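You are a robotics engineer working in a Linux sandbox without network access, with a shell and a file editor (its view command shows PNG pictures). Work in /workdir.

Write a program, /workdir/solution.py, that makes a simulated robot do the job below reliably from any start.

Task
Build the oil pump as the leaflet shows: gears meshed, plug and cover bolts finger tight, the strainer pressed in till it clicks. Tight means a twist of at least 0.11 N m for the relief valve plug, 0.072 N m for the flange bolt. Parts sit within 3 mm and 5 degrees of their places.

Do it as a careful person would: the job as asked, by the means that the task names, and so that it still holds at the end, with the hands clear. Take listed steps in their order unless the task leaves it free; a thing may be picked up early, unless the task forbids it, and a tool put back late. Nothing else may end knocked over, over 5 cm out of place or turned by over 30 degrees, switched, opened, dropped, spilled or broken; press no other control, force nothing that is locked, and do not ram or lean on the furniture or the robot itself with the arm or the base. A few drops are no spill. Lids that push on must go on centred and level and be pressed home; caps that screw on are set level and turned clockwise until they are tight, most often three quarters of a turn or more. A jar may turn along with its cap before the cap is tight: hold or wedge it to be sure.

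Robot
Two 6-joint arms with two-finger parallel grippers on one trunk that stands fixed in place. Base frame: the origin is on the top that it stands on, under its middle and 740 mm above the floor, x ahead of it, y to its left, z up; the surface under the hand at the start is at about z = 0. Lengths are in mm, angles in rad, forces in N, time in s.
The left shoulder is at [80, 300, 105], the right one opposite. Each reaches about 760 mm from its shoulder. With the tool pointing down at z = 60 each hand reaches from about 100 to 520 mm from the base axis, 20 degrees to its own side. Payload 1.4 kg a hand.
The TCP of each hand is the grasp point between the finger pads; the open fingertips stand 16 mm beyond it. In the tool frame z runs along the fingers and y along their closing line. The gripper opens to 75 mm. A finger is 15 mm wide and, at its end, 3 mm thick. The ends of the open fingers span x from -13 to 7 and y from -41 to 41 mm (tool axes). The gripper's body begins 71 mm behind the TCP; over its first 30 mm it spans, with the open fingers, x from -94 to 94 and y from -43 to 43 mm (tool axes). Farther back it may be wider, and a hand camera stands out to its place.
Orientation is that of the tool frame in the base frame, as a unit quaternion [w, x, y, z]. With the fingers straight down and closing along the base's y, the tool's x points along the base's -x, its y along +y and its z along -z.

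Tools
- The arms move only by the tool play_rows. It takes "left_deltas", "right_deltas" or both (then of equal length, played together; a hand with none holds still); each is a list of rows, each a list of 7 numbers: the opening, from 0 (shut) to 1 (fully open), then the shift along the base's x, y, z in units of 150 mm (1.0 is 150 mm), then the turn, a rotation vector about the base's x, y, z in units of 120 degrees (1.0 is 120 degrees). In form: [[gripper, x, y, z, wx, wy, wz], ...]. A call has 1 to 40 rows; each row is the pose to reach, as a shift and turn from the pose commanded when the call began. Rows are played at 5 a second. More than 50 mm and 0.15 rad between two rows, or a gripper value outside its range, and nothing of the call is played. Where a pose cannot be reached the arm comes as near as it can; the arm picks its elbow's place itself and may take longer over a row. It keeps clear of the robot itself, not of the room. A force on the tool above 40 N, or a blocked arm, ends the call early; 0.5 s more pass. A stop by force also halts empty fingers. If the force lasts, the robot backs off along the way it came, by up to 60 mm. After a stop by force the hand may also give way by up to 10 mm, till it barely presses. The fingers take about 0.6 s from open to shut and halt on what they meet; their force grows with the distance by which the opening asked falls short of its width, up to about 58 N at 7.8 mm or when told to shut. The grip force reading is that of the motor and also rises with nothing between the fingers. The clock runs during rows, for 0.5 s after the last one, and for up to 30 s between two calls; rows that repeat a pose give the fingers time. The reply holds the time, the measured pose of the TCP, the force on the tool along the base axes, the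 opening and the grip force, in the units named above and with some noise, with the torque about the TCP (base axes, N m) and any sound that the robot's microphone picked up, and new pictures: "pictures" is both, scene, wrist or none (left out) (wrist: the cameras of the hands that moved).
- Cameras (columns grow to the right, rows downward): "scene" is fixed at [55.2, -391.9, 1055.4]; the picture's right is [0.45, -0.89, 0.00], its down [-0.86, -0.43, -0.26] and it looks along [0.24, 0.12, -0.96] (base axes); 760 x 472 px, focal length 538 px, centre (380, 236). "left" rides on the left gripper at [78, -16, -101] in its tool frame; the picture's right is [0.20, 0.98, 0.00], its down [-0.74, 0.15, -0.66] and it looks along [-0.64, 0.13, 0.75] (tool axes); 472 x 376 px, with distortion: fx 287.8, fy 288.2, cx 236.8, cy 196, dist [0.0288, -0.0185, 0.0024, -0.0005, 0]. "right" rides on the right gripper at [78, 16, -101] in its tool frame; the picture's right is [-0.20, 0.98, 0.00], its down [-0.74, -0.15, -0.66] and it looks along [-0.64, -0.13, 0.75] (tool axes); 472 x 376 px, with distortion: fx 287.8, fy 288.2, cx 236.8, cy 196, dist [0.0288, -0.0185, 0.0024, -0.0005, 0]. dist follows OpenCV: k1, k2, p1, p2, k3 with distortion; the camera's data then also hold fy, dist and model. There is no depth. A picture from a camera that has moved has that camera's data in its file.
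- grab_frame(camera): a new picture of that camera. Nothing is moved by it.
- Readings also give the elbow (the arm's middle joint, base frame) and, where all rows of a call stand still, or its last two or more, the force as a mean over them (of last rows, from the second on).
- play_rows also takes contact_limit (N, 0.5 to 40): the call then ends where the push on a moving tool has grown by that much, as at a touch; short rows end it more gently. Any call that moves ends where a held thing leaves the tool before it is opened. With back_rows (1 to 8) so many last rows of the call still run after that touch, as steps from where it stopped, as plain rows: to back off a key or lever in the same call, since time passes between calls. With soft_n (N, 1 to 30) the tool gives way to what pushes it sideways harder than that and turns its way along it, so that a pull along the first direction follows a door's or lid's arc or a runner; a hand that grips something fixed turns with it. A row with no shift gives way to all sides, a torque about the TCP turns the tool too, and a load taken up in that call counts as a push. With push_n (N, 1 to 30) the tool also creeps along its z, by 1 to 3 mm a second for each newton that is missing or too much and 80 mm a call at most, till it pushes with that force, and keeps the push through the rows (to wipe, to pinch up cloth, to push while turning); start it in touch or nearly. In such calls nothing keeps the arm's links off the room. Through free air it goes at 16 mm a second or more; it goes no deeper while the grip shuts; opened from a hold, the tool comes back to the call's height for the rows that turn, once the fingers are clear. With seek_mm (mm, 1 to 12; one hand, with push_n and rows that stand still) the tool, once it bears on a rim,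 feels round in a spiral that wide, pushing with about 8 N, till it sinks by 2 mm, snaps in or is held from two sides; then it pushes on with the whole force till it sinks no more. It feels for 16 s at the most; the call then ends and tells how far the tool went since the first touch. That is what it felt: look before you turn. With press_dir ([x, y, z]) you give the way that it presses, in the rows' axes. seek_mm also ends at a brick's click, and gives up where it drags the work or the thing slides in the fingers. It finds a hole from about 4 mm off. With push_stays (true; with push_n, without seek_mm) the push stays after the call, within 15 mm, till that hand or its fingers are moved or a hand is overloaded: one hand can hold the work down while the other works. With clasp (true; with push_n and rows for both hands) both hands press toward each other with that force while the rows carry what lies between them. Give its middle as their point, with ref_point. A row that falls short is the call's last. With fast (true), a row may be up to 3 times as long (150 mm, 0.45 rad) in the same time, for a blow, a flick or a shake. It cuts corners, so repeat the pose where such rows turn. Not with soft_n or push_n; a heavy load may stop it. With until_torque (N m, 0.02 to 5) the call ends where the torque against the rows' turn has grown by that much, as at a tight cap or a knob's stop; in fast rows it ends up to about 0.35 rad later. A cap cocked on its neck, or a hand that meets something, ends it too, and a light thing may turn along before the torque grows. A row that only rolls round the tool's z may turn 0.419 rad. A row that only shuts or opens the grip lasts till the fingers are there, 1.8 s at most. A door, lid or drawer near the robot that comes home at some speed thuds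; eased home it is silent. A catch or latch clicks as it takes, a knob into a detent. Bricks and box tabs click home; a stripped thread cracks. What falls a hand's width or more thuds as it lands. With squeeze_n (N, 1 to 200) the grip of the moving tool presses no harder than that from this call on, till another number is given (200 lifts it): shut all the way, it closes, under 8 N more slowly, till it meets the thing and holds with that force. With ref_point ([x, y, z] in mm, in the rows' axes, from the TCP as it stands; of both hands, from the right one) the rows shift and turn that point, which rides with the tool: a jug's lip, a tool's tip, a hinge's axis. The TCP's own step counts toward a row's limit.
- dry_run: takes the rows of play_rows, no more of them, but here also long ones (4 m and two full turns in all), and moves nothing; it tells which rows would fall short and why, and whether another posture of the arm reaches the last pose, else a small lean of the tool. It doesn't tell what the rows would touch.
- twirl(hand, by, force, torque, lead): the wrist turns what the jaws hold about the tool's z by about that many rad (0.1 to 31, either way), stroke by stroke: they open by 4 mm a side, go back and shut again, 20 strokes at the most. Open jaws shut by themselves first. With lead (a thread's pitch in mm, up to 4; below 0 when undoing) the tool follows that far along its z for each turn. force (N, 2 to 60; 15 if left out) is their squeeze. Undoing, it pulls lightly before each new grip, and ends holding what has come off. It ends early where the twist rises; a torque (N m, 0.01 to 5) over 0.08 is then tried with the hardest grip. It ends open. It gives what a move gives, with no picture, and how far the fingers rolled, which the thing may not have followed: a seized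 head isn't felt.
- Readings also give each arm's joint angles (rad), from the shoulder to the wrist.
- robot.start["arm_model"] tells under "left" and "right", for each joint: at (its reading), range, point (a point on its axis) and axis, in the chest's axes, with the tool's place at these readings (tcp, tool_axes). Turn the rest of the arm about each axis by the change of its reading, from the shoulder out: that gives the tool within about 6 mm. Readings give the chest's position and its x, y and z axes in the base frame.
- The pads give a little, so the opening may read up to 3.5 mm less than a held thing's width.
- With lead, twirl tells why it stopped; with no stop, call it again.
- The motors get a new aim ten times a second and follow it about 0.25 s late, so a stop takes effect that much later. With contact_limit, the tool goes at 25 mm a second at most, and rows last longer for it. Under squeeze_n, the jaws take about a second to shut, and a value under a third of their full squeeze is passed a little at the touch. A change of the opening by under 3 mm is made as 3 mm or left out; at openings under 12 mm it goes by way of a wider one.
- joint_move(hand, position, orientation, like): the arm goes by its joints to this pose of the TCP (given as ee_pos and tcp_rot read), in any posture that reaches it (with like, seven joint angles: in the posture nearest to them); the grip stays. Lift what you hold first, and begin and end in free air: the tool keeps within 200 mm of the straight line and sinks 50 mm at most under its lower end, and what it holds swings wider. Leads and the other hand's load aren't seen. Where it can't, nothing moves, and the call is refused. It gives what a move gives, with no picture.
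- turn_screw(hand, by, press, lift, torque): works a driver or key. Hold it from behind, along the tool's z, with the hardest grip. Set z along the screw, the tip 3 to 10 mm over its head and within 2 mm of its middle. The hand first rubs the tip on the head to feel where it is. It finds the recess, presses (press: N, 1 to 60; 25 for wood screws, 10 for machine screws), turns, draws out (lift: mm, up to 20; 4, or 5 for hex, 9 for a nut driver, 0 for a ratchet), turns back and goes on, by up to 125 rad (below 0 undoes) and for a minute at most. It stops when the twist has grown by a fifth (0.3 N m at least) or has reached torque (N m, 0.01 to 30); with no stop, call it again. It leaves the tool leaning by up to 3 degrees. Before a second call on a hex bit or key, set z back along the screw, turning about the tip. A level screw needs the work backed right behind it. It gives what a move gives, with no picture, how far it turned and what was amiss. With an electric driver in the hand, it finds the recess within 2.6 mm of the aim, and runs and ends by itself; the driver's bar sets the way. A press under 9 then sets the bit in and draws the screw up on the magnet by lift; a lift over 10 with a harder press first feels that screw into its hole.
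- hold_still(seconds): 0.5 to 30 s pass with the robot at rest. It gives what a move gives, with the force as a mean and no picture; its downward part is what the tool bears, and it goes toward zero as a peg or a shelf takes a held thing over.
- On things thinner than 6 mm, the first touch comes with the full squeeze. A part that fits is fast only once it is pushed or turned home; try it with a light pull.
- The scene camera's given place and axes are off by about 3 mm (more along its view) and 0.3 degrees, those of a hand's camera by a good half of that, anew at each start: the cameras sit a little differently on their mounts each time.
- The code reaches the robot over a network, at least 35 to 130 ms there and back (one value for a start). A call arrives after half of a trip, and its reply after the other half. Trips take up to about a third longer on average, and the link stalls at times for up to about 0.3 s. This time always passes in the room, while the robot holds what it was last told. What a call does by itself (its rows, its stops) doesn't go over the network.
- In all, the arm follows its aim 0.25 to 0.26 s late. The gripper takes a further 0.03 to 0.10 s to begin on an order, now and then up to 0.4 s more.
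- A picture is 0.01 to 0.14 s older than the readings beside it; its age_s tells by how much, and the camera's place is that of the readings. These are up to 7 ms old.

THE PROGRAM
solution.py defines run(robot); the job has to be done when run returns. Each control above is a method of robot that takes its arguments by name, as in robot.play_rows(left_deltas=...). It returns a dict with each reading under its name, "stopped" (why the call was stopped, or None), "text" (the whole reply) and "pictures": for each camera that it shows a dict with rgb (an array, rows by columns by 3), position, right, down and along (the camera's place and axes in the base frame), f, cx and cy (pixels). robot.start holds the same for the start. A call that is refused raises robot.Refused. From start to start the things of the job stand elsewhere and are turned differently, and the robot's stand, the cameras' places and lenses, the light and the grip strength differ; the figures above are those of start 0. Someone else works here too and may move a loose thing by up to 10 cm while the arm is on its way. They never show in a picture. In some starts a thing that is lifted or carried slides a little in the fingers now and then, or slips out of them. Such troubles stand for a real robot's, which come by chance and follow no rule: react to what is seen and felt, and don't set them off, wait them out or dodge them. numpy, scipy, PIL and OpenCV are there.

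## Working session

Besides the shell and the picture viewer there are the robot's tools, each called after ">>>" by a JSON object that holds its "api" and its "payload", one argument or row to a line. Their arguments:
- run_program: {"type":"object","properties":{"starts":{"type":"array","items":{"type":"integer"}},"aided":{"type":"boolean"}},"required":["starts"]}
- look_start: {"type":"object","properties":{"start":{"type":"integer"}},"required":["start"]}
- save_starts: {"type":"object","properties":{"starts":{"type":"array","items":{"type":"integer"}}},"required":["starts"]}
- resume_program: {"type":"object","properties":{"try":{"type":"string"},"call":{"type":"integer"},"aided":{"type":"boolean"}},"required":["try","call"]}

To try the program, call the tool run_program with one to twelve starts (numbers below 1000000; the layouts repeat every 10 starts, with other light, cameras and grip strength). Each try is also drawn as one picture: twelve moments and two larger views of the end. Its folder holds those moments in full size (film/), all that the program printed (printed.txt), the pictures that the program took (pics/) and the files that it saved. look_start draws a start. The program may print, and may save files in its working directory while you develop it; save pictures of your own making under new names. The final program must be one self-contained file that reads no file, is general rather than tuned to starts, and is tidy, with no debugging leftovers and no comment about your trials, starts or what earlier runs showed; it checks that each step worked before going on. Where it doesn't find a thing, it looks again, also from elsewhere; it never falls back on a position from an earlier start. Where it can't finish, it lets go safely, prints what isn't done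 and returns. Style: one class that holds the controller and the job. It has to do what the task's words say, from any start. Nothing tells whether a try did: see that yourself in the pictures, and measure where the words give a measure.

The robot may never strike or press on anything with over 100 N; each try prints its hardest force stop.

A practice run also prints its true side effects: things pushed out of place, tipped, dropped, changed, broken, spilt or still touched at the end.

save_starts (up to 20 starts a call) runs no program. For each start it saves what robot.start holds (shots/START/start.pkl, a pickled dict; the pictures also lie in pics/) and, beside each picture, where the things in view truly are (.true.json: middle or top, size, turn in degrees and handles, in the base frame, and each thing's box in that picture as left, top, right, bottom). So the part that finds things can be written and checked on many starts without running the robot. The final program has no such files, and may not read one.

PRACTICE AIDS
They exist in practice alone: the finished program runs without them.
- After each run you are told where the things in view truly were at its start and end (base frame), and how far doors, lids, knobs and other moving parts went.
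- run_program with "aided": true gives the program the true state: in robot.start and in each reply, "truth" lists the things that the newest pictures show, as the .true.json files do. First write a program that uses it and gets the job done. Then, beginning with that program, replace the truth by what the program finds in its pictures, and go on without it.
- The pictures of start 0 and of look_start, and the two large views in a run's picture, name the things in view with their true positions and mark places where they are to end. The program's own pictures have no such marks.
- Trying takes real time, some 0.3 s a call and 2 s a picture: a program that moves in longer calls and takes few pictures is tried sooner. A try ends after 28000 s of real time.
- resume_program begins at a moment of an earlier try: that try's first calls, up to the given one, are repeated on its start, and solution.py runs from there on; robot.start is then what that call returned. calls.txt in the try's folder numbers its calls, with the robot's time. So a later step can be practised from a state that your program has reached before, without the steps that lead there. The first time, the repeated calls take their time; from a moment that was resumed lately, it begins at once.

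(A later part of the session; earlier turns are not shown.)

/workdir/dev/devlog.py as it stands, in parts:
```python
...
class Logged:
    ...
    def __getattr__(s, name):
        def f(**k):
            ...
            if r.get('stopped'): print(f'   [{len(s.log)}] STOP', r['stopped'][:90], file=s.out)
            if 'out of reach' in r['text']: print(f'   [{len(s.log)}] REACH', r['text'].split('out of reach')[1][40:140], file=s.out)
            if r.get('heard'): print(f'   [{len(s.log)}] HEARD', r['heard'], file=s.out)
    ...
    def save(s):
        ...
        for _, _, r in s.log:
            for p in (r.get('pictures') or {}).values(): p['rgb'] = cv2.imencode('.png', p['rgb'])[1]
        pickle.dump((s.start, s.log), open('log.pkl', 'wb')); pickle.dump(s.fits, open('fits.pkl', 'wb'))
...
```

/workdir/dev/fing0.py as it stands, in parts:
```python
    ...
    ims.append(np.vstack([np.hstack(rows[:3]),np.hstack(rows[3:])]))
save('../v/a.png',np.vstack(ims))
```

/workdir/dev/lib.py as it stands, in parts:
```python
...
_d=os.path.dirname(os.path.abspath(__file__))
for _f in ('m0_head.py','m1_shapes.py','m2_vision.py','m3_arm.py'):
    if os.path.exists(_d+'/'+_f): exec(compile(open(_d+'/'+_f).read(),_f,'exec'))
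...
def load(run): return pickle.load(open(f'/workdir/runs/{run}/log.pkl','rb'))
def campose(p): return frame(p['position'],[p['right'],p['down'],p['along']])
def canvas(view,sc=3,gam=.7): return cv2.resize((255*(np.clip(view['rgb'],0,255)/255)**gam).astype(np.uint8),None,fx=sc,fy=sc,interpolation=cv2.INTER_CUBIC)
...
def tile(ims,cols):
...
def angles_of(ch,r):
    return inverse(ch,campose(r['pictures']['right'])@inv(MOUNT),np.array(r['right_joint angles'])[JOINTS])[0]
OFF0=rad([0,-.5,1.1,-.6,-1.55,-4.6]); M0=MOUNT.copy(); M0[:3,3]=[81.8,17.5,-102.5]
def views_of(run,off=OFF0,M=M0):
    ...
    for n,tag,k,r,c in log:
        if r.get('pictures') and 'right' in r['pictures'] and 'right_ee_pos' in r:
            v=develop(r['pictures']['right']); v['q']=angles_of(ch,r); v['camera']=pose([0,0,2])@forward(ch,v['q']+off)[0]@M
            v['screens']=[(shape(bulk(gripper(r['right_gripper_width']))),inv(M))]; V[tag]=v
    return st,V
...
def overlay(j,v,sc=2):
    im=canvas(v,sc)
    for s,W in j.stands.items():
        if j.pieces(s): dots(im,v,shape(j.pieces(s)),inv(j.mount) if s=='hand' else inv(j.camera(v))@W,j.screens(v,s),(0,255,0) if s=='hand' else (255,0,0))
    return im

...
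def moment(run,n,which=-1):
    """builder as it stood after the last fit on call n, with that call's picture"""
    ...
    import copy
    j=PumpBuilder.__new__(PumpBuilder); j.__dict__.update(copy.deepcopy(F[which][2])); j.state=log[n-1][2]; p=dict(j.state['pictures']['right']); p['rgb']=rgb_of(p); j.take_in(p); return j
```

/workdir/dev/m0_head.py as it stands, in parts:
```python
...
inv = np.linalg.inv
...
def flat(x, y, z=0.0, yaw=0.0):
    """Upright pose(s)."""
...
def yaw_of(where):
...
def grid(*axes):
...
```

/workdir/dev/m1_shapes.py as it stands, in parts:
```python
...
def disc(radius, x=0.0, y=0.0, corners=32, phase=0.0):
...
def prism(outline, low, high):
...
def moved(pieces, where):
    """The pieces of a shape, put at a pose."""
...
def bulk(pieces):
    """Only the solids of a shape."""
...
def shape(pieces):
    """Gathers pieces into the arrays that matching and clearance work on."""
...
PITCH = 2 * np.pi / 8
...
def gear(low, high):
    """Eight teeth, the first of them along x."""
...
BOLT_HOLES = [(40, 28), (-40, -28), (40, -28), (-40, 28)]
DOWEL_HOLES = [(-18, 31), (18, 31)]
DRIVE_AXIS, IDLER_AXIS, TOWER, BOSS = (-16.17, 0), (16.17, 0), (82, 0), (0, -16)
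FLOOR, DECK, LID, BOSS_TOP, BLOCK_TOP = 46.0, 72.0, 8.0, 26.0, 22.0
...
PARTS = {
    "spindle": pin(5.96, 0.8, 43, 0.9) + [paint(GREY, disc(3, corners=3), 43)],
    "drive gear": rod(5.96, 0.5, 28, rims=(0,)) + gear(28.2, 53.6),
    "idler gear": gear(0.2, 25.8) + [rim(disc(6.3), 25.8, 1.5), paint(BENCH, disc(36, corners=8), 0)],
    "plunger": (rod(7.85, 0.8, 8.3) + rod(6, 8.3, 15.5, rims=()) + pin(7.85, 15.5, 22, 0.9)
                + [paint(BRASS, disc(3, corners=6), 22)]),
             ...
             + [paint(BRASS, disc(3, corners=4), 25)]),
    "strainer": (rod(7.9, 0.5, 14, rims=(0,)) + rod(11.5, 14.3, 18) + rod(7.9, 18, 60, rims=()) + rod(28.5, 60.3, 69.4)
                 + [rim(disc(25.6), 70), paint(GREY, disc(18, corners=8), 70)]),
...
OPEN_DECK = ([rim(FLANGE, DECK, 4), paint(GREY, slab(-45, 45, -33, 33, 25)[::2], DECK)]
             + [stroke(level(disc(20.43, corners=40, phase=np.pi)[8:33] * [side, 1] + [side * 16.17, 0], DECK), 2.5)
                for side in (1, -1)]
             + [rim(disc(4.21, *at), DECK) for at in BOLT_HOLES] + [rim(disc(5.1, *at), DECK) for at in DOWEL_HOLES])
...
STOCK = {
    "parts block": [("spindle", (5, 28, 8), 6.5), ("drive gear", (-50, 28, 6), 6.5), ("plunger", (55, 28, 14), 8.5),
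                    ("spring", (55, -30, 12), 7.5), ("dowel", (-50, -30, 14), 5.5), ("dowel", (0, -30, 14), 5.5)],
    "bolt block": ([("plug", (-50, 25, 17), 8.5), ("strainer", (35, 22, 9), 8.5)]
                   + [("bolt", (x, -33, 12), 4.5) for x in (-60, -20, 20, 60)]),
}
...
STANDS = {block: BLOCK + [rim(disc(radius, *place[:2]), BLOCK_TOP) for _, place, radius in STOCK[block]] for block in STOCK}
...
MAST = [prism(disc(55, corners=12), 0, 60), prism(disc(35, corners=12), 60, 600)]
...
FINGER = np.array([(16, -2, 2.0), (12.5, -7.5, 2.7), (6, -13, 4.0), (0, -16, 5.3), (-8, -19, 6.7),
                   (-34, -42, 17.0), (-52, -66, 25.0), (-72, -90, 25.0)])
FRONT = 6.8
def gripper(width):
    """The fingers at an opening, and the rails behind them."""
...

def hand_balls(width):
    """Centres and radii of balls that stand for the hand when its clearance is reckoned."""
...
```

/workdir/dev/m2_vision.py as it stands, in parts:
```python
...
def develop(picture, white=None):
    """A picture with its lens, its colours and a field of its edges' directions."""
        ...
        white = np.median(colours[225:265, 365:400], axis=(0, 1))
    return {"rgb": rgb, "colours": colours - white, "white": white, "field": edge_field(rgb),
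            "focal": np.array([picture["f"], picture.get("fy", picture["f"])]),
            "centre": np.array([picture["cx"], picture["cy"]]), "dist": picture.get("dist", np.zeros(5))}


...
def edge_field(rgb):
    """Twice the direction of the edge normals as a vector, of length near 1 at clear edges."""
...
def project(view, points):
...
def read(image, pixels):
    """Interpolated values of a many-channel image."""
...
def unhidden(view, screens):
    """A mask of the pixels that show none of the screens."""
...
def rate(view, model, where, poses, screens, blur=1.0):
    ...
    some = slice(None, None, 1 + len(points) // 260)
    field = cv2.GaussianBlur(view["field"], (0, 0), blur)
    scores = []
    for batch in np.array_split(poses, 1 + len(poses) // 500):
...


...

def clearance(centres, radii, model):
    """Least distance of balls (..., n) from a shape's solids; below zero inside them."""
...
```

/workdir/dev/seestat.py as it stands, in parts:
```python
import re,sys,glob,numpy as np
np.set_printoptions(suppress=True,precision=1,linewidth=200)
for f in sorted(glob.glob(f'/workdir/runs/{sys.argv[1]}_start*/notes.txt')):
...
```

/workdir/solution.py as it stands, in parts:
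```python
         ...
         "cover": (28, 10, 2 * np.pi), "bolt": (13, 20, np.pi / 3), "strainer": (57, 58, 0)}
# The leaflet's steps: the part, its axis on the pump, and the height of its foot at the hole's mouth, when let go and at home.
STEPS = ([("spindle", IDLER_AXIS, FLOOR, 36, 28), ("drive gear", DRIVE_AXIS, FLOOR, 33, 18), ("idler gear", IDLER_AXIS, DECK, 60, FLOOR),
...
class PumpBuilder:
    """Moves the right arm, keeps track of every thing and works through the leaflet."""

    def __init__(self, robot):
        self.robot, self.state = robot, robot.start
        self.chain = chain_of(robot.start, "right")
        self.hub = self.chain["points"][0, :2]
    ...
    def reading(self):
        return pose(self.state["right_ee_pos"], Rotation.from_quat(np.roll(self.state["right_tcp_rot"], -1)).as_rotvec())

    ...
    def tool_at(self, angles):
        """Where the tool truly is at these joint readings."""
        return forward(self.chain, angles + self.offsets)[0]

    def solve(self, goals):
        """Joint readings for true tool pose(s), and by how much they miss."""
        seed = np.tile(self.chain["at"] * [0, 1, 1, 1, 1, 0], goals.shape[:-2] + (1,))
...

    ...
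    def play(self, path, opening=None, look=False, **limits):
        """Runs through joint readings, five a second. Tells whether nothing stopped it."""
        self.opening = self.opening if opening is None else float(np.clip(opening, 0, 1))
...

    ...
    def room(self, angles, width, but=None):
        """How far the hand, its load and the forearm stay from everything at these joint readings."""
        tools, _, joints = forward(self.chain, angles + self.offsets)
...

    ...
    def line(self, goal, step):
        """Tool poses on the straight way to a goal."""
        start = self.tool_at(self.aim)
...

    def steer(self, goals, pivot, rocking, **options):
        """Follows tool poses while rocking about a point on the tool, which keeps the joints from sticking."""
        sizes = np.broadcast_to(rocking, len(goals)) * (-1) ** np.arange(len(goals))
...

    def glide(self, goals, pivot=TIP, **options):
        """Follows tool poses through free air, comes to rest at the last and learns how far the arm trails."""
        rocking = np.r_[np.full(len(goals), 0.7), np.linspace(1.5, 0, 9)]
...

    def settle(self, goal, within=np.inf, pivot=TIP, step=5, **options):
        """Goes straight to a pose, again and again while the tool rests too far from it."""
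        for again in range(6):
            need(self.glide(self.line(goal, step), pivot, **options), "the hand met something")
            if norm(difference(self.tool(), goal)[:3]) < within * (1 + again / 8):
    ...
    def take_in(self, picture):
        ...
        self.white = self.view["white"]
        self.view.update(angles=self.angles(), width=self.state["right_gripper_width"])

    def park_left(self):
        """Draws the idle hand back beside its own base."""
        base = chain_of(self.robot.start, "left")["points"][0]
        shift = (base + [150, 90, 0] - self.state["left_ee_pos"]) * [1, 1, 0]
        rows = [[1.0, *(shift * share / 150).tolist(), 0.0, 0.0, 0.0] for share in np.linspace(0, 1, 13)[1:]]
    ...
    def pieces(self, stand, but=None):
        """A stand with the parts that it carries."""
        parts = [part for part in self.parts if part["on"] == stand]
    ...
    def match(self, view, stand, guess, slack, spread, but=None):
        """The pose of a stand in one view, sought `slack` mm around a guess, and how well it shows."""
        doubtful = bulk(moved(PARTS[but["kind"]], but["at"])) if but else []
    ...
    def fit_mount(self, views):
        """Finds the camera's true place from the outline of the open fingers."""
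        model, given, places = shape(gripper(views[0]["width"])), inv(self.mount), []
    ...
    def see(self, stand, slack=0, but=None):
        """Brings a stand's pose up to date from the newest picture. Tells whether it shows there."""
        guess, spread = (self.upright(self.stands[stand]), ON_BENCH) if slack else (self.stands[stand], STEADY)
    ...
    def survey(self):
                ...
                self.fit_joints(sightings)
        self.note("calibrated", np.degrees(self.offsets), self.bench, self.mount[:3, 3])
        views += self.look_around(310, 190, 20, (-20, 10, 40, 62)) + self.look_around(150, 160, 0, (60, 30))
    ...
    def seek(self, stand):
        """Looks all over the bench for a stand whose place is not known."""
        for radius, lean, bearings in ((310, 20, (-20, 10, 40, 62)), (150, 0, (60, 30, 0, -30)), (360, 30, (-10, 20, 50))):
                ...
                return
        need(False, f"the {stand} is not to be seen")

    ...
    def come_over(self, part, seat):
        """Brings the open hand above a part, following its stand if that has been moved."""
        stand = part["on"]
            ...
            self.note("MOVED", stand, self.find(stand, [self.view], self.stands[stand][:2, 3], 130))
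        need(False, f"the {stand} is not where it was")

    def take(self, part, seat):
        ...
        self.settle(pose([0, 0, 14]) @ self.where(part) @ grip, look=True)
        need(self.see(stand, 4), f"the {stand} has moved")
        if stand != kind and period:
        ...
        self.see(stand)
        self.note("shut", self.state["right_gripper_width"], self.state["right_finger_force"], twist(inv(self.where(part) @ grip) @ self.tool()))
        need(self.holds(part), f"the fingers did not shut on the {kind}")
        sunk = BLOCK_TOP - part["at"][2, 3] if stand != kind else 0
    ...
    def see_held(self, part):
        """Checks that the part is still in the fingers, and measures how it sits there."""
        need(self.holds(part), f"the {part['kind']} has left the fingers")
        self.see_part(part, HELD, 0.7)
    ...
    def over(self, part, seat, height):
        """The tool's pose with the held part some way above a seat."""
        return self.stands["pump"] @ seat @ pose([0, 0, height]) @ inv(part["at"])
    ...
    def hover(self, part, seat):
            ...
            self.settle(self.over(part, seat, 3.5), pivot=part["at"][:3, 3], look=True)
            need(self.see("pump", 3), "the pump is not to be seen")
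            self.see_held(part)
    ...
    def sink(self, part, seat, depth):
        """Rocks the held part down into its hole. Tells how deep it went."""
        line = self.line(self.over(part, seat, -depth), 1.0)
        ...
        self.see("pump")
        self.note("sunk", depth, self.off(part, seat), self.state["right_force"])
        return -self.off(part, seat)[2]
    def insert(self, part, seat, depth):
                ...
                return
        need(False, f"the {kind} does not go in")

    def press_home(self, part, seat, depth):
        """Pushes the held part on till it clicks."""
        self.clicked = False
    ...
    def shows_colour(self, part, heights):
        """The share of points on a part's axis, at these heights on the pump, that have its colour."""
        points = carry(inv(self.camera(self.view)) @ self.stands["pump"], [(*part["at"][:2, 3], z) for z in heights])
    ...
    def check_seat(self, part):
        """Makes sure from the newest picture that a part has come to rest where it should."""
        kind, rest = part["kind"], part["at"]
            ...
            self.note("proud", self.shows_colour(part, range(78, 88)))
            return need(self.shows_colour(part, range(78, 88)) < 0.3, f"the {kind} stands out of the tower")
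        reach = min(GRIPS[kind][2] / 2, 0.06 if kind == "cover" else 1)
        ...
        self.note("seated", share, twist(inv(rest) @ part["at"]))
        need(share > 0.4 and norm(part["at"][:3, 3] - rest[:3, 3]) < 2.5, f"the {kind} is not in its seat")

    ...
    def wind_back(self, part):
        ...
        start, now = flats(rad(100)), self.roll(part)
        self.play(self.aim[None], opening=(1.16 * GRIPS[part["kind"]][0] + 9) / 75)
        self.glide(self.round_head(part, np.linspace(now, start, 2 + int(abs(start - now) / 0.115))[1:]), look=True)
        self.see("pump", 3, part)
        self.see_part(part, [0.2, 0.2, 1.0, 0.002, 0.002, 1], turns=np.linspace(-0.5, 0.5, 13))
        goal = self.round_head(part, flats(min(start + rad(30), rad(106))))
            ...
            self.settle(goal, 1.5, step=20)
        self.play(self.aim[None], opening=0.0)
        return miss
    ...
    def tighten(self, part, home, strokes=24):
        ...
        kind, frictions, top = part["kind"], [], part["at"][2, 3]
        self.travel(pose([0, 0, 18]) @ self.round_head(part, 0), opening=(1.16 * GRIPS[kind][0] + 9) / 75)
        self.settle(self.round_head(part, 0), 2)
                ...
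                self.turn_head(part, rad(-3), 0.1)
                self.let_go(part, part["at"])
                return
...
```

View /workdir/v/a.png

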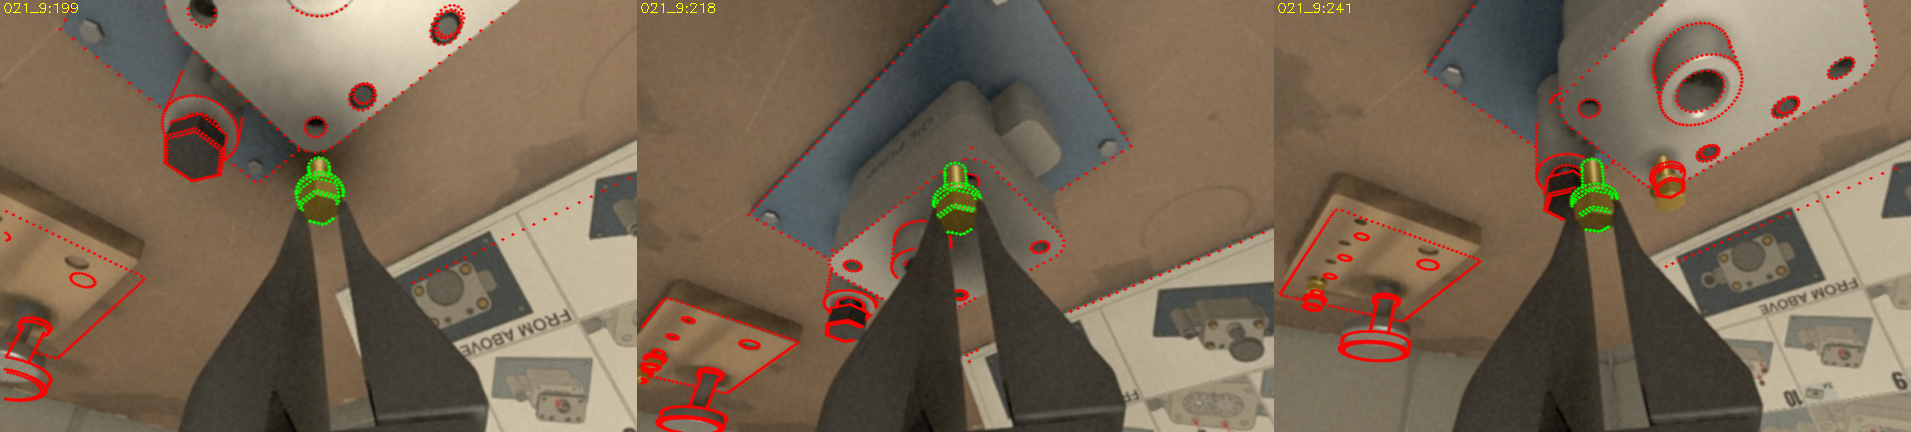

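```bash
cd /workdir/dev; cat > bl.py <<'E'
from lib import *
import sys, matplotlib; matplotlib.use('Agg'); import matplotlib.pyplot as plt
fig,ax=plt.subplots(3,6,figsize=(19,8))
for row,s in enumerate((9,8,4)):
    run=f'021_start{s}'; F=pickle.load(open(f'../runs/{run}/fits.pkl','rb')); out=[]; P0=F[0][2]['stands']['pump']; P0=flat(*P0[:3,3],yaw_of(P0))
    for n in sorted({n for n,w,S in F if w[0]=='see' and w[1]=='pump' and w[2]>.6}):
        j=moment(run,n); v=j.view
        W,sh=j.match(v,'pump',j.stands['pump'],0,[5,5,5,.05,.05,.05])
        if sh<.6: continue
        cam=P0@inv(inv(j.camera(v))@W); q=inverse(j.chain,cam@inv(j.mount),v['angles']+j.offsets)[0]
        T=j.tool(); b=j.bearing(T); lean=np.degrees(np.arcsin(T[0,2]*np.cos(b)+T[1,2]*np.sin(b)))
        out.append(np.r_[n,lean,np.degrees(q-v['angles']-j.offsets)])
    out=np.array(out)
    for k in range(6): ax[row,k].scatter(out[:,1],out[:,2+k],c=out[:,0],s=9); ax[row,k].set_ylim(-3.5,3.5); ax[row,k].grid(); ax[row,k].set_title(f's{s} joint{k} vs lean',fontsize=8)
plt.tight_layout(); plt.savefig('../v/a.png',dpi=80)
E
rm -f ../v/a.png; time python3 bl.py
```

```text
Traceback (most recent call last):
  File "/workdir/dev/bl.py", line 2, in <module>
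    import sys, matplotlib; matplotlib.use('Agg'); import matplotlib.pyplot as plt
    ^^^^^^^^^^^^^^^^^^^^^^
ModuleNotFoundError: No module named 'matplotlib'

real	0m0.503s
user	0m0.590s
sys	0m0.079s
```

```bash
cd /workdir/dev; cat > plot.py <<'E'
import numpy as np, cv2
def panel(x,y,c=None,title='',xl=None,yl=None,w=300,h=200):
    im=np.full((h,w,3),255,np.uint8); xl=xl or (min(x),max(x)+1e-9); yl=yl or (min(y),max(y)+1e-9)
    X=lambda v:int(8+(v-xl[0])/(xl[1]-xl[0])*(w-16)); Y=lambda v:int(h-8-(v-yl[0])/(yl[1]-yl[0])*(h-16))
    for g in np.arange(np.ceil(yl[0]),yl[1]+.01,max(1,round((yl[1]-yl[0])/8))): cv2.line(im,(0,Y(g)),(w,Y(g)),(120,)*3 if g==0 else (225,)*3)
    c=np.zeros(len(x)) if c is None else (np.array(c)-min(c))/(np.ptp(c)+1e-9)
    for a,b,k in zip(x,y,c): cv2.circle(im,(X(a),Y(b)),2,(int(255*k),0,int(255*(1-k))),-1)
    cv2.putText(im,f'{title} x{xl[0]:.0f}..{xl[1]:.0f}',(3,12),0,.4,(0,0,0)); cv2.rectangle(im,(0,0),(w-1,h-1),(0,0,0)); return im
E
sed -i 's/^import sys, matplotlib.*/from plot import panel/; s/^fig,ax=.*/ims=[]/; s/^    for k in range(6): ax.*/    ims+=[panel(out[:,1],out[:,2+k],out[:,0],f"s{s} j{k}",(-3,30),(-3.5,3.5)) for k in range(6)]/; s/^plt.tight.*/save("a.png",tile(ims,6))/' bl.py; time python3 bl.py
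```

```text
real	0m27.831s
user	0m50.750s
sys	0m2.115s
```

View /workdir/v/a.png

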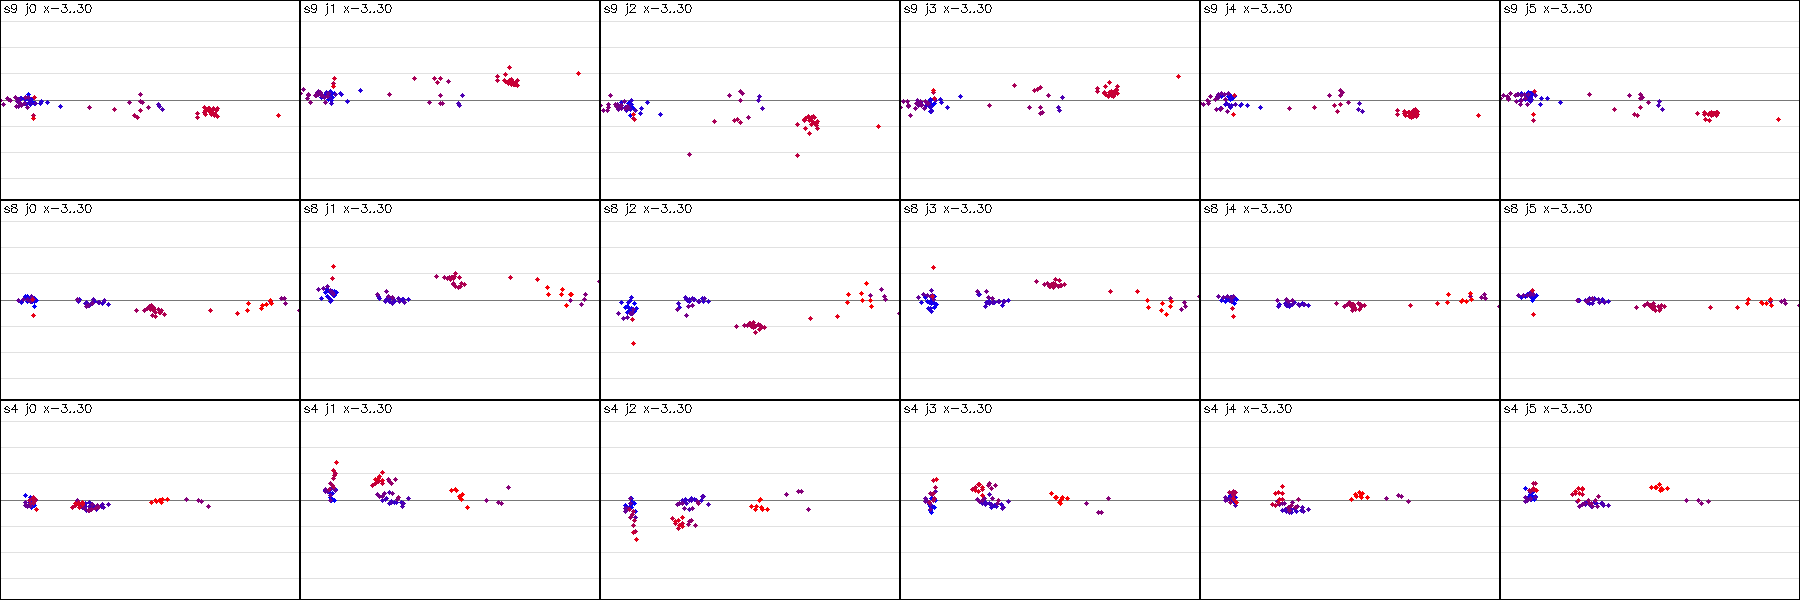

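```bash
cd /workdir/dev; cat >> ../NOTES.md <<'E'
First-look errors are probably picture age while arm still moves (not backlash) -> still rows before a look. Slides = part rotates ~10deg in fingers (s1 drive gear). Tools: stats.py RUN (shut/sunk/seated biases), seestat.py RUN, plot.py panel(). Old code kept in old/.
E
mkdir -p old; cp m*.py devlog.py old/
python3 - <<'E'
s=open('m1_shapes.py').read()
a=s.index('def hand_balls(')
s=s[:a]+'''def hand_balls():
    """Balls that stand for the shut hand when its clearance is reckoned: centre, radius and the share of the opening."""
    depths = np.r_[16, 13, 10, 6, 0:-73:-8]
    backs, thicks = (np.interp(-depths, -FINGER[:, 0], FINGER[:, k]) for k in (1, 2))
    fingers = [(x, side * y, z, max(0, -z / 12), side / 2) for z, back, thick in zip(depths, backs, thicks)
               for x in np.linspace(back, FRONT, 4) for y in (0, thick) for side in (1, -1)]
    body = grid(np.linspace(-78, 0, 4), np.linspace(-35, 35, 4), [-84], [26], [0])
    heel = grid([-84], np.linspace(-30, 30, 4), [-58], [12], [0])
    camera = grid([25, 50, 78], [16], [-102], [22], [0])
    return np.r_[fingers, body, heel, camera]


HAND = hand_balls()
'''
open('m1_shapes.py','w').write(s)
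s=open('m2_vision.py').read()
a=s.index('def clearance(')
s=s[:a]+'''def clearance(centres, radii, model, most=60.0):
    """Distance of balls from a shape's solids, up to `most`; below zero inside them."""
    corners, radii = np.concatenate(model["solids"]), np.broadcast_to(radii, centres.shape[:-1])
    near = (np.maximum(corners.min(0) - centres, centres - corners.max(0)).max(-1) - radii < most)
    faces, gaps = model["faces"].astype(np.float32), np.full(near.shape, most)
    if near.any():
        batches = np.array_split(centres[near].astype(np.float32), 1 + near.sum() // 4000)
        found = [np.maximum.reduceat(batch @ faces[:, :3].T + faces[:, 3], model["firsts"], axis=1).min(1) for batch in batches]
        gaps[near] = np.minimum(np.concatenate(found) - radii[near], most)
    return gaps
'''
s=s.replace('''    field = cv2.GaussianBlur(view["field"], (0, 0), blur)
''','''    field = view["blurred"].get(blur)
    if field is None:
        field = view["blurred"][blur] = cv2.GaussianBlur(view["field"], (0, 0), blur)
''').replace('''"field": edge_field(rgb),
''','''"field": edge_field(rgb), "blurred": {},
''')
open('m2_vision.py','w').write(s)
E
cat > m4_job.py <<'E'

# ---------------------------------------------------------------- grips

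# For each part: its width in the fingers, how high the fingertips come on it, the turn that leaves it the same,
# and the tilts (degrees) at which it can rest on a level top.
GRIPS = {"spindle": (12, 33, 0, (0, 90)), "drive gear": (40.2, 42, PITCH, (62, 90, 180)),
         "idler gear": (40.2, 15, PITCH, (0, 90)), "plunger": (15.7, 13, 0, (0, 90)), "spring": (13.7, 15, 0, (0, 90)),
         "plug": (22, 11, np.pi / 3, (0, 70, 90, 180)), "dowel": (10, 11, 0, (0, 90)), "cover": (28, 10, 2 * np.pi, (0,)),
         "bolt": (13, 20.4, np.pi / 3, (74, 104, 180)), "strainer": (57, 58, 0, (71, 90, 180))}
LEANS = rad(np.r_[-150:-50:10, -50:-24:5, -18, -12, -6, 0, 7, 14, 20:51:5, 60:151:10])
TIP, PAD = (2.5, 0, 16), np.array([2.0, 0, 12.5])
HOPELESS = 400


def corners_of(kind):
    return np.concatenate([piece["corners"] for piece in bulk(PARTS[kind])])


def grip_axis(kind):
    return np.array([*(BOSS if kind == "cover" else (0, 0)), GRIPS[kind][1]])


def grips_on(kind, turns):
    """Tool poses that hold a part, in its own axes, by lean and turn; the last two leans take it by its ends.

    Also gives for each lean the width held, and how ill it suits the work on the pump.
    """
    tall, tips = corners_of(kind)[:, 2].max(), np.array([(FRONT, 16), *FINGER[:2, 1::-1]]) - PAD[::2]
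    lifts = np.minimum((np.c_[np.sin(LEANS), np.cos(LEANS)] @ tips.T).max(1), 5.8)
    grips = np.r_[flat(0, 0, GRIPS[kind][1] + lifts) @ heading(0, LEANS), pose([0, 0, tall / 2], np.outer([1, -1], [np.pi / 2, 0, 0]))]
    faults = 14 * abs(LEANS) + 100 * np.maximum(abs(LEANS) - rad(40), 0) + 3 * (LEANS < 0) + HOPELESS * (abs(LEANS) > 1)
    return (flat(*grip_axis(kind)[:2], 0, turns) @ (grips @ pose(-PAD))[:, None],
            np.r_[[GRIPS[kind][0]] * len(LEANS), tall, tall][:, None], np.r_[faults, HOPELESS, HOPELESS][:, None])


def resting(kind, tilt):
    """The pose of a part that rests, tilted so far, with its middle over the origin."""
    turn = pose(turn=[0, rad(tilt), 0]) @ flat(0, 0, 0, GRIPS[kind][2] / 2 if tilt % 180 else 0)
    corners = carry(turn, corners_of(kind))
    return pose(-np.r_[(corners.min(0) + corners.max(0))[:2] / 2, corners[:, 2].min()]) @ turn


# ---------------------------------------------------------------- the job

ROW_UNITS = np.array([150, 150, 150] + [rad(120)] * 3)
ROCKING = np.array([-0.016, -0.024, -0.008])
CONVINCING = 0.5
# How far a thing may be from where it is thought: before calibration, standing on the bench, just after a look.
UNSURE, ON_BENCH, STEADY = [30, 30, 15, 0.06, 0.06, 0.2], [15, 15, 3, 0.013, 0.013, 0.3], [1.5, 1.5, 0.8, 0.005, 0.005, 0.02]
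# The same for a part: firm in the fingers, after it has slid in them, and in its hole.
HELD, SLID, SOCKETED = [1.0, 0.6, 0.25, 0.008, 0.02, 0.05], [1.5, 0.6, 1.0, 0.015, 0.1, 0.05], [0.3, 0.3, 0.2, 0.003, 0.003, 1]
# Rounds of views over the bench: the hand's distance from the base, its height, its lean and its bearings.
ROUNDS = [(240, 190, 14, (-14, 14, 42)), (310, 190, 20, (-20, 10, 40, 62)), (150, 160, 0, (60, 30)),
          (190, 150, -8, (-30, 0, 30, 60, 80)), (400, 170, 25, (-25, -5, 15)), (280, 130, 5, (75, 50, 25, 0, -25))]
# The leaflet's steps: the part, its axis on the pump, and the height of its foot at the hole's mouth, when let go and at home.
STEPS = ([("spindle", IDLER_AXIS, FLOOR, 37, 28), ("drive gear", DRIVE_AXIS, FLOOR, 33, 18), ("idler gear", IDLER_AXIS, DECK, 60, FLOOR),
          ("plunger", TOWER, DECK, 62, 15), ("spring", TOWER, DECK, 60, 37), ("plug", TOWER, DECK, DECK, 64)]
         + [("dowel", at, DECK, 64, 60) for at in DOWEL_HOLES] + [("cover", (0, 0), DECK + 8, DECK, DECK)]
         + [("bolt", at, DECK + LID, DECK, 64) for at in BOLT_HOLES] + [("strainer", BOSS, DECK + BOSS_TOP, 86, 84)])
# For each thread: its pitch, and the twist above friction (N m) that it is brought to.
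THREADS = {"plug": (1.5, 0.25), "bolt": (1.25, 0.33)}
# Where a part is aimed beside its hole, one try after the other.
FEELING = [(0, 0), (0, 0), (-1.5, 0), (1.5, 0), (0, 1.3), (0, -1.3), (-3, 0), (3, 0)]


def need(condition, trouble):
    if not condition:
        raise RuntimeError(trouble)


class PumpBuilder:
    """Moves the right arm, keeps track of every thing and works through the leaflet.

    A stand is whatever carries parts: the pump, a block, the hand, or the spot under a loose part.
    Each part notes the stand that it is on (None if it is lost) and its pose there.
    """

    def __init__(self, robot):
        self.robot, self.state = robot, robot.start
        self.chain = chain_of(robot.start, "right")
        self.hub = self.chain["points"][0, :2]
        self.body = shape(MAST + [prism(disc(66, *self.hub * [1, side], 16), 0, 165) for side in (1, -1)])
        picture = robot.start["pictures"]["right"]
        self.mount = inv(self.reading()) @ frame(picture["position"], [picture[k] for k in ("right", "down", "along")])
        self.offsets, self.bench, self.white, self.view = np.zeros(6), 0.0, None, None
        self.aim, self.doubt, self.opening, self.clicked = self.angles(), 0.5, 75.0, False
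        self.stands = {}
        self.parts = [{"kind": kind, "on": block, "at": pose(place)} for block in STOCK for kind, place, _ in STOCK[block]]
        self.parts += [{"kind": kind, "on": kind, "at": pose()} for kind in ("idler gear", "cover")]

    # ------------------------------------------------------------ where the arm is and can be

    def reading(self):
        return pose(self.state["right_ee_pos"], Rotation.from_quat(np.roll(self.state["right_tcp_rot"], -1)).as_rotvec())

    def angles(self):
        return inverse(self.chain, self.reading(), np.array(self.state["right_joint angles"])[JOINTS])[0]

    def width(self):
        return self.state["right_gripper_width"]

    def tool_at(self, angles):
        """Where the tool truly is at these joint readings."""
        return forward(self.chain, angles + self.offsets)[0]

    def tool(self):
        return self.tool_at(self.angles())

    def bearing(self, where):
        return np.arctan2(where[..., 1, 3] - self.hub[1], where[..., 0, 3] - self.hub[0])

    def solve(self, goals):
        """Joint readings for true tool pose(s), and by how much they miss."""
        seed = np.tile(self.chain["at"] * [0, 1, 1, 1, 1, 0], goals.shape[:-2] + (1,))
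        seed[..., 0] = self.bearing(goals)
        return inverse(self.chain, goals, seed, self.offsets)

    def gaps(self, centres, radii):
        """How far balls stay from the bench, the robot's own body and every known thing."""
        gaps = np.minimum(centres[..., 2] - radii - self.bench, clearance(centres, radii, self.body))
        for stand, where in self.stands.items():
            if self.pieces(stand):
                wary = 8 if stand == "leaflet" else 0
                gaps = np.minimum(gaps, clearance(carry(inv(where), centres), radii + wary, shape(bulk(self.pieces(stand)))))
        return gaps

    def room(self, angles, widths, load=True):
        """How far the hand, its load and the forearm stay from everything at these joint readings."""
        tools, _, joints = forward(self.chain, angles + self.offsets)
        spread = np.broadcast_to(widths, angles.shape[:-1])[..., None, None] * HAND[:, 4:] * tools[..., None, :3, 1]
        forearm = joints[..., 2:3, :] + np.array([[0.5], [0.75], [1.0]]) * (joints[..., 3:4, :] - joints[..., 2:3, :])
        held = np.concatenate([np.zeros((0, 3))] + [piece["corners"][::3] for piece in bulk(self.pieces("hand")) if load])
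        centres = np.concatenate([carry(tools, HAND[:, :3]) + spread, forearm, joints[..., 4:, :], carry(tools, held)], -2)
        return self.gaps(centres, np.r_[HAND[:, 3], [50] * 5, np.zeros(len(held))]).min(-1)

    def strain(self, goals, widths, above):
        """How awkward each tool pose is, together with the pose some way above it."""
        widths, total = np.broadcast_to(widths, goals.shape[:-2]), np.zeros(goals.shape[:-2])
        total[(goals[..., 2, 2] > -0.5) | (widths > 75)] = HOPELESS
        for poses in (goals, pose([0, 0, above]) @ goals):
            left = total < HOPELESS
            if left.any():
                angles, miss = self.solve(poses[left])
                margin = np.minimum(angles - self.chain["low"], self.chain["high"] - angles).min(1)
                total[left] += (40 * miss + 150 * np.maximum(0.1 - margin, 0) + 1.2 * abs(angles[:, 5])
                                + 7 * np.maximum(0.9 - angles[:, 2], 0))
                angles, left = angles[total[left] < HOPELESS], total < HOPELESS
                room = self.room(angles, widths[left], False)
                total[left] += 25 * np.maximum(-room - 1.5, 0) + np.maximum(1 - room, 0)
        return np.minimum(total, HOPELESS)

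    # ------------------------------------------------------------ moving

    def play(self, path, opening=None, look=False, **limits):
        """Runs through joint readings, five a second. Tells whether nothing stopped it."""
        self.opening = self.opening if opening is None else float(np.clip(opening, 0, 75))
        path = np.r_[path, [path[-1]] * 2] if look else path
        for first in range(0, len(path), 40):
            some = path[first:first + 40]
            steps = difference(forward(self.chain, some)[0], forward(self.chain, self.aim)[0]) / ROW_UNITS
            pictures = "wrist" if look and first + 40 >= len(path) else "none"
            self.state = self.robot.play_rows(right_deltas=[[self.opening / 75] + row for row in steps.tolist()],
                                              pictures=pictures, **limits)
            self.aim = some[-1]
            self.clicked |= "snap" in str(self.state.get("heard"))
            stopped = self.state["stopped"] or "out of reach" in self.state["text"]
            if stopped:
                self.aim, self.doubt = self.angles(), 0.9
                break
        if look:
            self.take_in((self.state["pictures"] or self.robot.grab_frame(camera="right")["pictures"])["right"])
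        for part in self.parts:
            if part["on"] == "hand" and (self.width() < 0.6 * part["width"] or "left the tool" in str(stopped)):
                part.update(on=None, at=self.where(part))
                need(False, f"the {part['kind']} has left the fingers")
        return not stopped

    def grip(self, opening, **options):
        self.play(self.aim[None], opening, **options)

    def pace(self, way, stride=44):
        """Rows that go smoothly through closely spaced joint readings."""
        tools = forward(self.chain, way)[0]
        steps = difference(tools[1:], tools[:-1])
        ticks = np.r_[0, np.cumsum(np.max([norm(steps[:, :3], axis=1) / stride, norm(steps[:, 3:], axis=1) / 0.13,
                                           abs(np.diff(way, axis=0)).max(1) / 0.16], axis=0))]
        at = ticks[-1] * (1 - np.cos(np.linspace(0, np.pi, 3 + int(ticks[-1] * np.pi / 2))[1:])) / 2
        return np.stack([np.interp(at, ticks, joint) for joint in way.T], 1)

    def lifted(self, angles, lifts):
        """Joint readings with the tool so much higher; it leans if it has to."""
        goals = flat(0, 0, lifts) @ self.tool_at(angles)
        return inverse(self.chain, goals, angles, self.offsets, LEVER * [1, 1, 1, 0.2, 0.2, 0.2])[0]

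    def travel(self, goal, opening=None, **options):
        """Moves to a tool pose, no higher over whatever is in the way than it has to."""
        change, width = self.solve(goal)[0] - self.aim, max(self.opening, opening or 0)
        count = 5 + int(norm(difference(goal, self.tool_at(self.aim)) * LEVER) / 18)
        even, lifts, best = np.linspace(0, 1, count), np.r_[0:60:10, 60:181:15], np.inf
        for swing in (even, even ** 3, 1 - (1 - even) ** 3):
            level = self.aim + np.c_[swing, np.tile(even[:, None], 5)] * change
            room = self.room(self.lifted(level, lifts[:, None]), width)
            heights = lifts[(lifts[:, None] + 8 * np.maximum(16 - room, 0) + 30 * np.maximum(-room, 0)).argmin(0)]
            along = np.r_[0, np.cumsum(norm(np.diff(self.tool_at(level)[:, :3, 3], axis=0), axis=1))]
            heights = (heights - 0.6 * abs(along - along[:, None])).max(1)
            heights = np.minimum(np.maximum.accumulate(heights), np.maximum.accumulate(heights[::-1])[::-1])
            legs = np.linspace(0, 1, 5)[:-1]
            way = self.lifted(np.r_[[level[0]] * 4, level, [level[-1]] * 4], np.r_[legs * heights[0], heights, legs[::-1] * heights[-1]])
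            cost = heights.max() + 10 * np.maximum(12 - self.room(way[4:-4], width), 0).sum()
            if cost < best - 20:
                best, path = cost, way
            if best < 100:
                break
        need(self.play(self.pace(path, 30 if self.pieces("hand") else 44), opening, **options), "the hand met something")

    def line(self, goal, step):
        """Tool poses on the straight way to a goal."""
        start = self.tool_at(self.aim)
        change = difference(goal, start)
        shares = np.linspace(0, 1, 2 + int(norm(change * LEVER) / step))[1:, None]
        return pose(start[:3, 3] + shares * change[:3], shares * change[3:]) @ pose(-start[:3, 3]) @ start

    def steer(self, goals, pivot, rocking, **options):
        """Follows tool poses while rocking about a point on the tool, which keeps the joints from sticking."""
        sizes = np.broadcast_to(rocking, len(goals)) * (-1) ** np.arange(len(goals))
        turns = np.outer(sizes, carry(flat(0, 0, 0, self.bearing(goals[0])), [ROCKING])[0])
        points = carry(goals, [pivot])[:, 0]
        return self.play(self.solve(pose(points, turns) @ pose(-points) @ goals)[0], **options)

    def glide(self, goals, pivot=TIP, **options):
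        """Follows tool poses through free air, comes to rest at the last and learns how far the arm trails."""
        rocking = np.r_[np.full(len(goals), 0.7), np.linspace(1.5, 0, 9)]
        need(self.steer(np.r_[goals, [goals[-1]] * 9], pivot, rocking, **options), "the hand met something")
        need(self.tool()[2, 3] < goals[-1, 2, 3] + 4 or self.state["right_force"][2] < 14, "the hand rests on something")
        self.aim = self.aim + self.doubt * (self.angles() - self.aim)
        self.doubt = max(0.2, self.doubt / 2)

    def settle(self, goal, within=np.inf, pivot=TIP, step=5, **options):
        """Goes straight to a pose, again and again while the tool rests too far from it."""
        for again in range(6):
            self.glide(self.line(goal, step), pivot, **options)
            if norm(difference(self.tool(), goal)[:3]) < within * (1 + again / 8):
                break

    def rise(self, height, step=7, rocking=0, **options):
        return self.steer(self.line(pose([0, 0, height]) @ self.tool_at(self.aim), step), TIP, rocking, **options)

    def park_left(self):
        """Draws the idle hand back beside its own base."""
        base = chain_of(self.robot.start, "left")["points"][0]
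        shift = (base + [150, 90, 0] - self.state["left_ee_pos"]) * [1, 1, 0]
        rows = [[1.0, *(shift * share / 150).tolist(), 0.0, 0.0, 0.0] for share in np.linspace(0, 1, 13)[1:]]
        self.state = self.robot.play_rows(left_deltas=rows, pictures="none")

    # ------------------------------------------------------------ seeing

    def take_in(self, picture):
        self.view = develop(picture, self.white)
        self.white = self.view["white"]
        self.view.update(angles=self.angles(), width=self.width())

    def camera(self, view):
        return self.tool_at(view["angles"]) @ self.mount

    def where(self, part):
        return (self.tool() if part["on"] == "hand" else self.stands[part["on"]]) @ part["at"]

    def pieces(self, stand, but=None):
        """A stand with the parts that it carries."""
        parts = [part for part in self.parts if part["on"] == stand]
        own = list(STANDS.get(stand, []))
        if stand == "pump" and not any(part["kind"] == "cover" for part in parts):
            own += OPEN_DECK
        return own + [piece for part in parts if part is not but for piece in moved(PARTS[part["kind"]], part["at"])]

    def screens(self, view, but=None):
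        """What may hide things in a view: the gripper, its load and the known stands."""
        hand, back = gripper(view["width"]) + (self.pieces("hand") if but != "hand" else []), inv(self.camera(view))
        return [(shape(bulk(hand)), inv(self.mount))] + [(shape(bulk(self.pieces(stand))), back @ where)
                                                        for stand, where in self.stands.items() if stand != but and self.pieces(stand)]

    def match(self, view, stand, guess, slack, spread, but=None):
        """The pose of a stand in one view, sought `slack` mm around a guess, and how well it shows."""
        doubtful = bulk(moved(PARTS[but["kind"]], but["at"])) if but else []
        model, screens, camera = shape(self.pieces(stand, but) + doubtful), self.screens(view, stand), self.camera(view)
        prior = start = inv(camera) @ guess
        size = max(norm(model["points"][:, :2], axis=1).max(), 2 * slack)
        while slack > 1:
            steps, pixels = np.linspace(-slack, slack, 9), slack / 4 * view["focal"][0] / norm(prior[:3, 3])
            poses = start @ flat(*grid(steps, steps, steps[1::3] / 2, steps[1:-1] / size).T)
            start = poses[rate(view, model, start, poses, screens, max(0.6 * pixels, 0.8)).argmax()]
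            slack /= 4
        fit, share, count = refine(view, model, start, screens, prior, spread)
        return camera @ fit, share * min(1, count / (60 if stand in STANDS else 30))

    def see(self, stand, slack=0, but=None):
        """Brings a stand's pose up to date from the newest picture. Tells whether it shows there."""
        guess, spread, best = self.stands[stand], ON_BENCH if slack else STEADY, CONVINCING
        guess = flat(*guess[:3, 3], yaw_of(guess)) if slack else guess
        for reach in (slack, 16) if slack else (1.5, 5):
            where, share = self.match(self.view, stand, guess, reach, spread, but)
            if share > best:
                best, self.stands[stand] = share, where
            self.note("see", stand, share, difference(where, guess))
            if best > 0.62:
                break
        return best > CONVINCING

    def see_part(self, part, spread, shifts=((0, 0, 0, 0, 0, 0),), least=0.0):
        """Fits one part's pose on its stand, from the likeliest of some shifts about the point where it is gripped.

        Tells how well it shows; the pose is kept only if that is above `least`.
        """
        view, stand, middle = self.view, part["on"], pose(grip_axis(part["kind"]))
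        base = inv(self.mount) if stand == "hand" else inv(self.camera(view)) @ self.stands[stand]
        others = bulk(self.pieces(stand, part))
        screens = self.screens(view, stand) + ([(shape(others), base)] if others else [])
        model, prior = shape(moved(PARTS[part["kind"]], inv(middle))), base @ part["at"] @ middle
        poses = prior @ nudge(shifts)
        start = poses[(rate(view, model, prior, poses, screens) - 0.004 * norm(np.array(shifts)[:, :3], axis=1)).argmax()]
        fit, share, count = refine(view, model, start, screens, prior, spread, (3, 2, 1.5, 1.5))
        share *= min(1, count / 20)
        if share > least:
            part["at"] = inv(base) @ fit @ inv(middle)
        self.note("part", part["kind"], share, twist(inv(prior) @ fit), count)
        return share

    def note(self, *what):
        pass

    def look_at(self, place, spot=(10, 0, 75), away=None):
        """Takes a picture with a place at some spot before the fingers, if so told from another side than `away`."""
        rolls, leans = grid(rad([0, -35, 35, -70, 70]), rad([-10, 0, 10, 20, 30, 40, 50])).T
        yaws = self.bearing(pose(place)) + rolls
        goals = pose(place) @ heading(yaws, leans) @ pose(-np.array(spot))
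        costs = self.strain(goals, 75, 5) + 8 * abs(leans) + (0 if away is None else 20 * (abs(wrap(yaws - away)) < 0.9))
        self.travel(goals[costs.argmin()], 75, look=True)
        return yaws[costs.argmin()]

    def look_around(self, radius, height, lean, bearings):
        views = []
        for bearing in rad(bearings):
            place = self.hub + radius * np.array([np.cos(bearing), np.sin(bearing)])
            self.travel(pose([*place, height]) @ heading(bearing, rad(lean)), 75, look=True)
            views.append(self.view)
        return views

    # ------------------------------------------------------------ getting to know the bench

    def find(self, stand, views, centre=(380, -180), reach=420, spread=ON_BENCH):
        """Seeks an upright stand anywhere in some views. Tells whether it is now known."""
        self.stands.pop(stand, None)
        for view in views:
            view["camera"] = pose([0, 0, -self.bench]) @ self.camera(view)
            view["free"] = unhidden(view, self.screens(view))
        model = shape(self.pieces(stand))
        size = norm(model["points"][:, :2], axis=1).max()
        cell = 1.5 if size < 30 else 2.5
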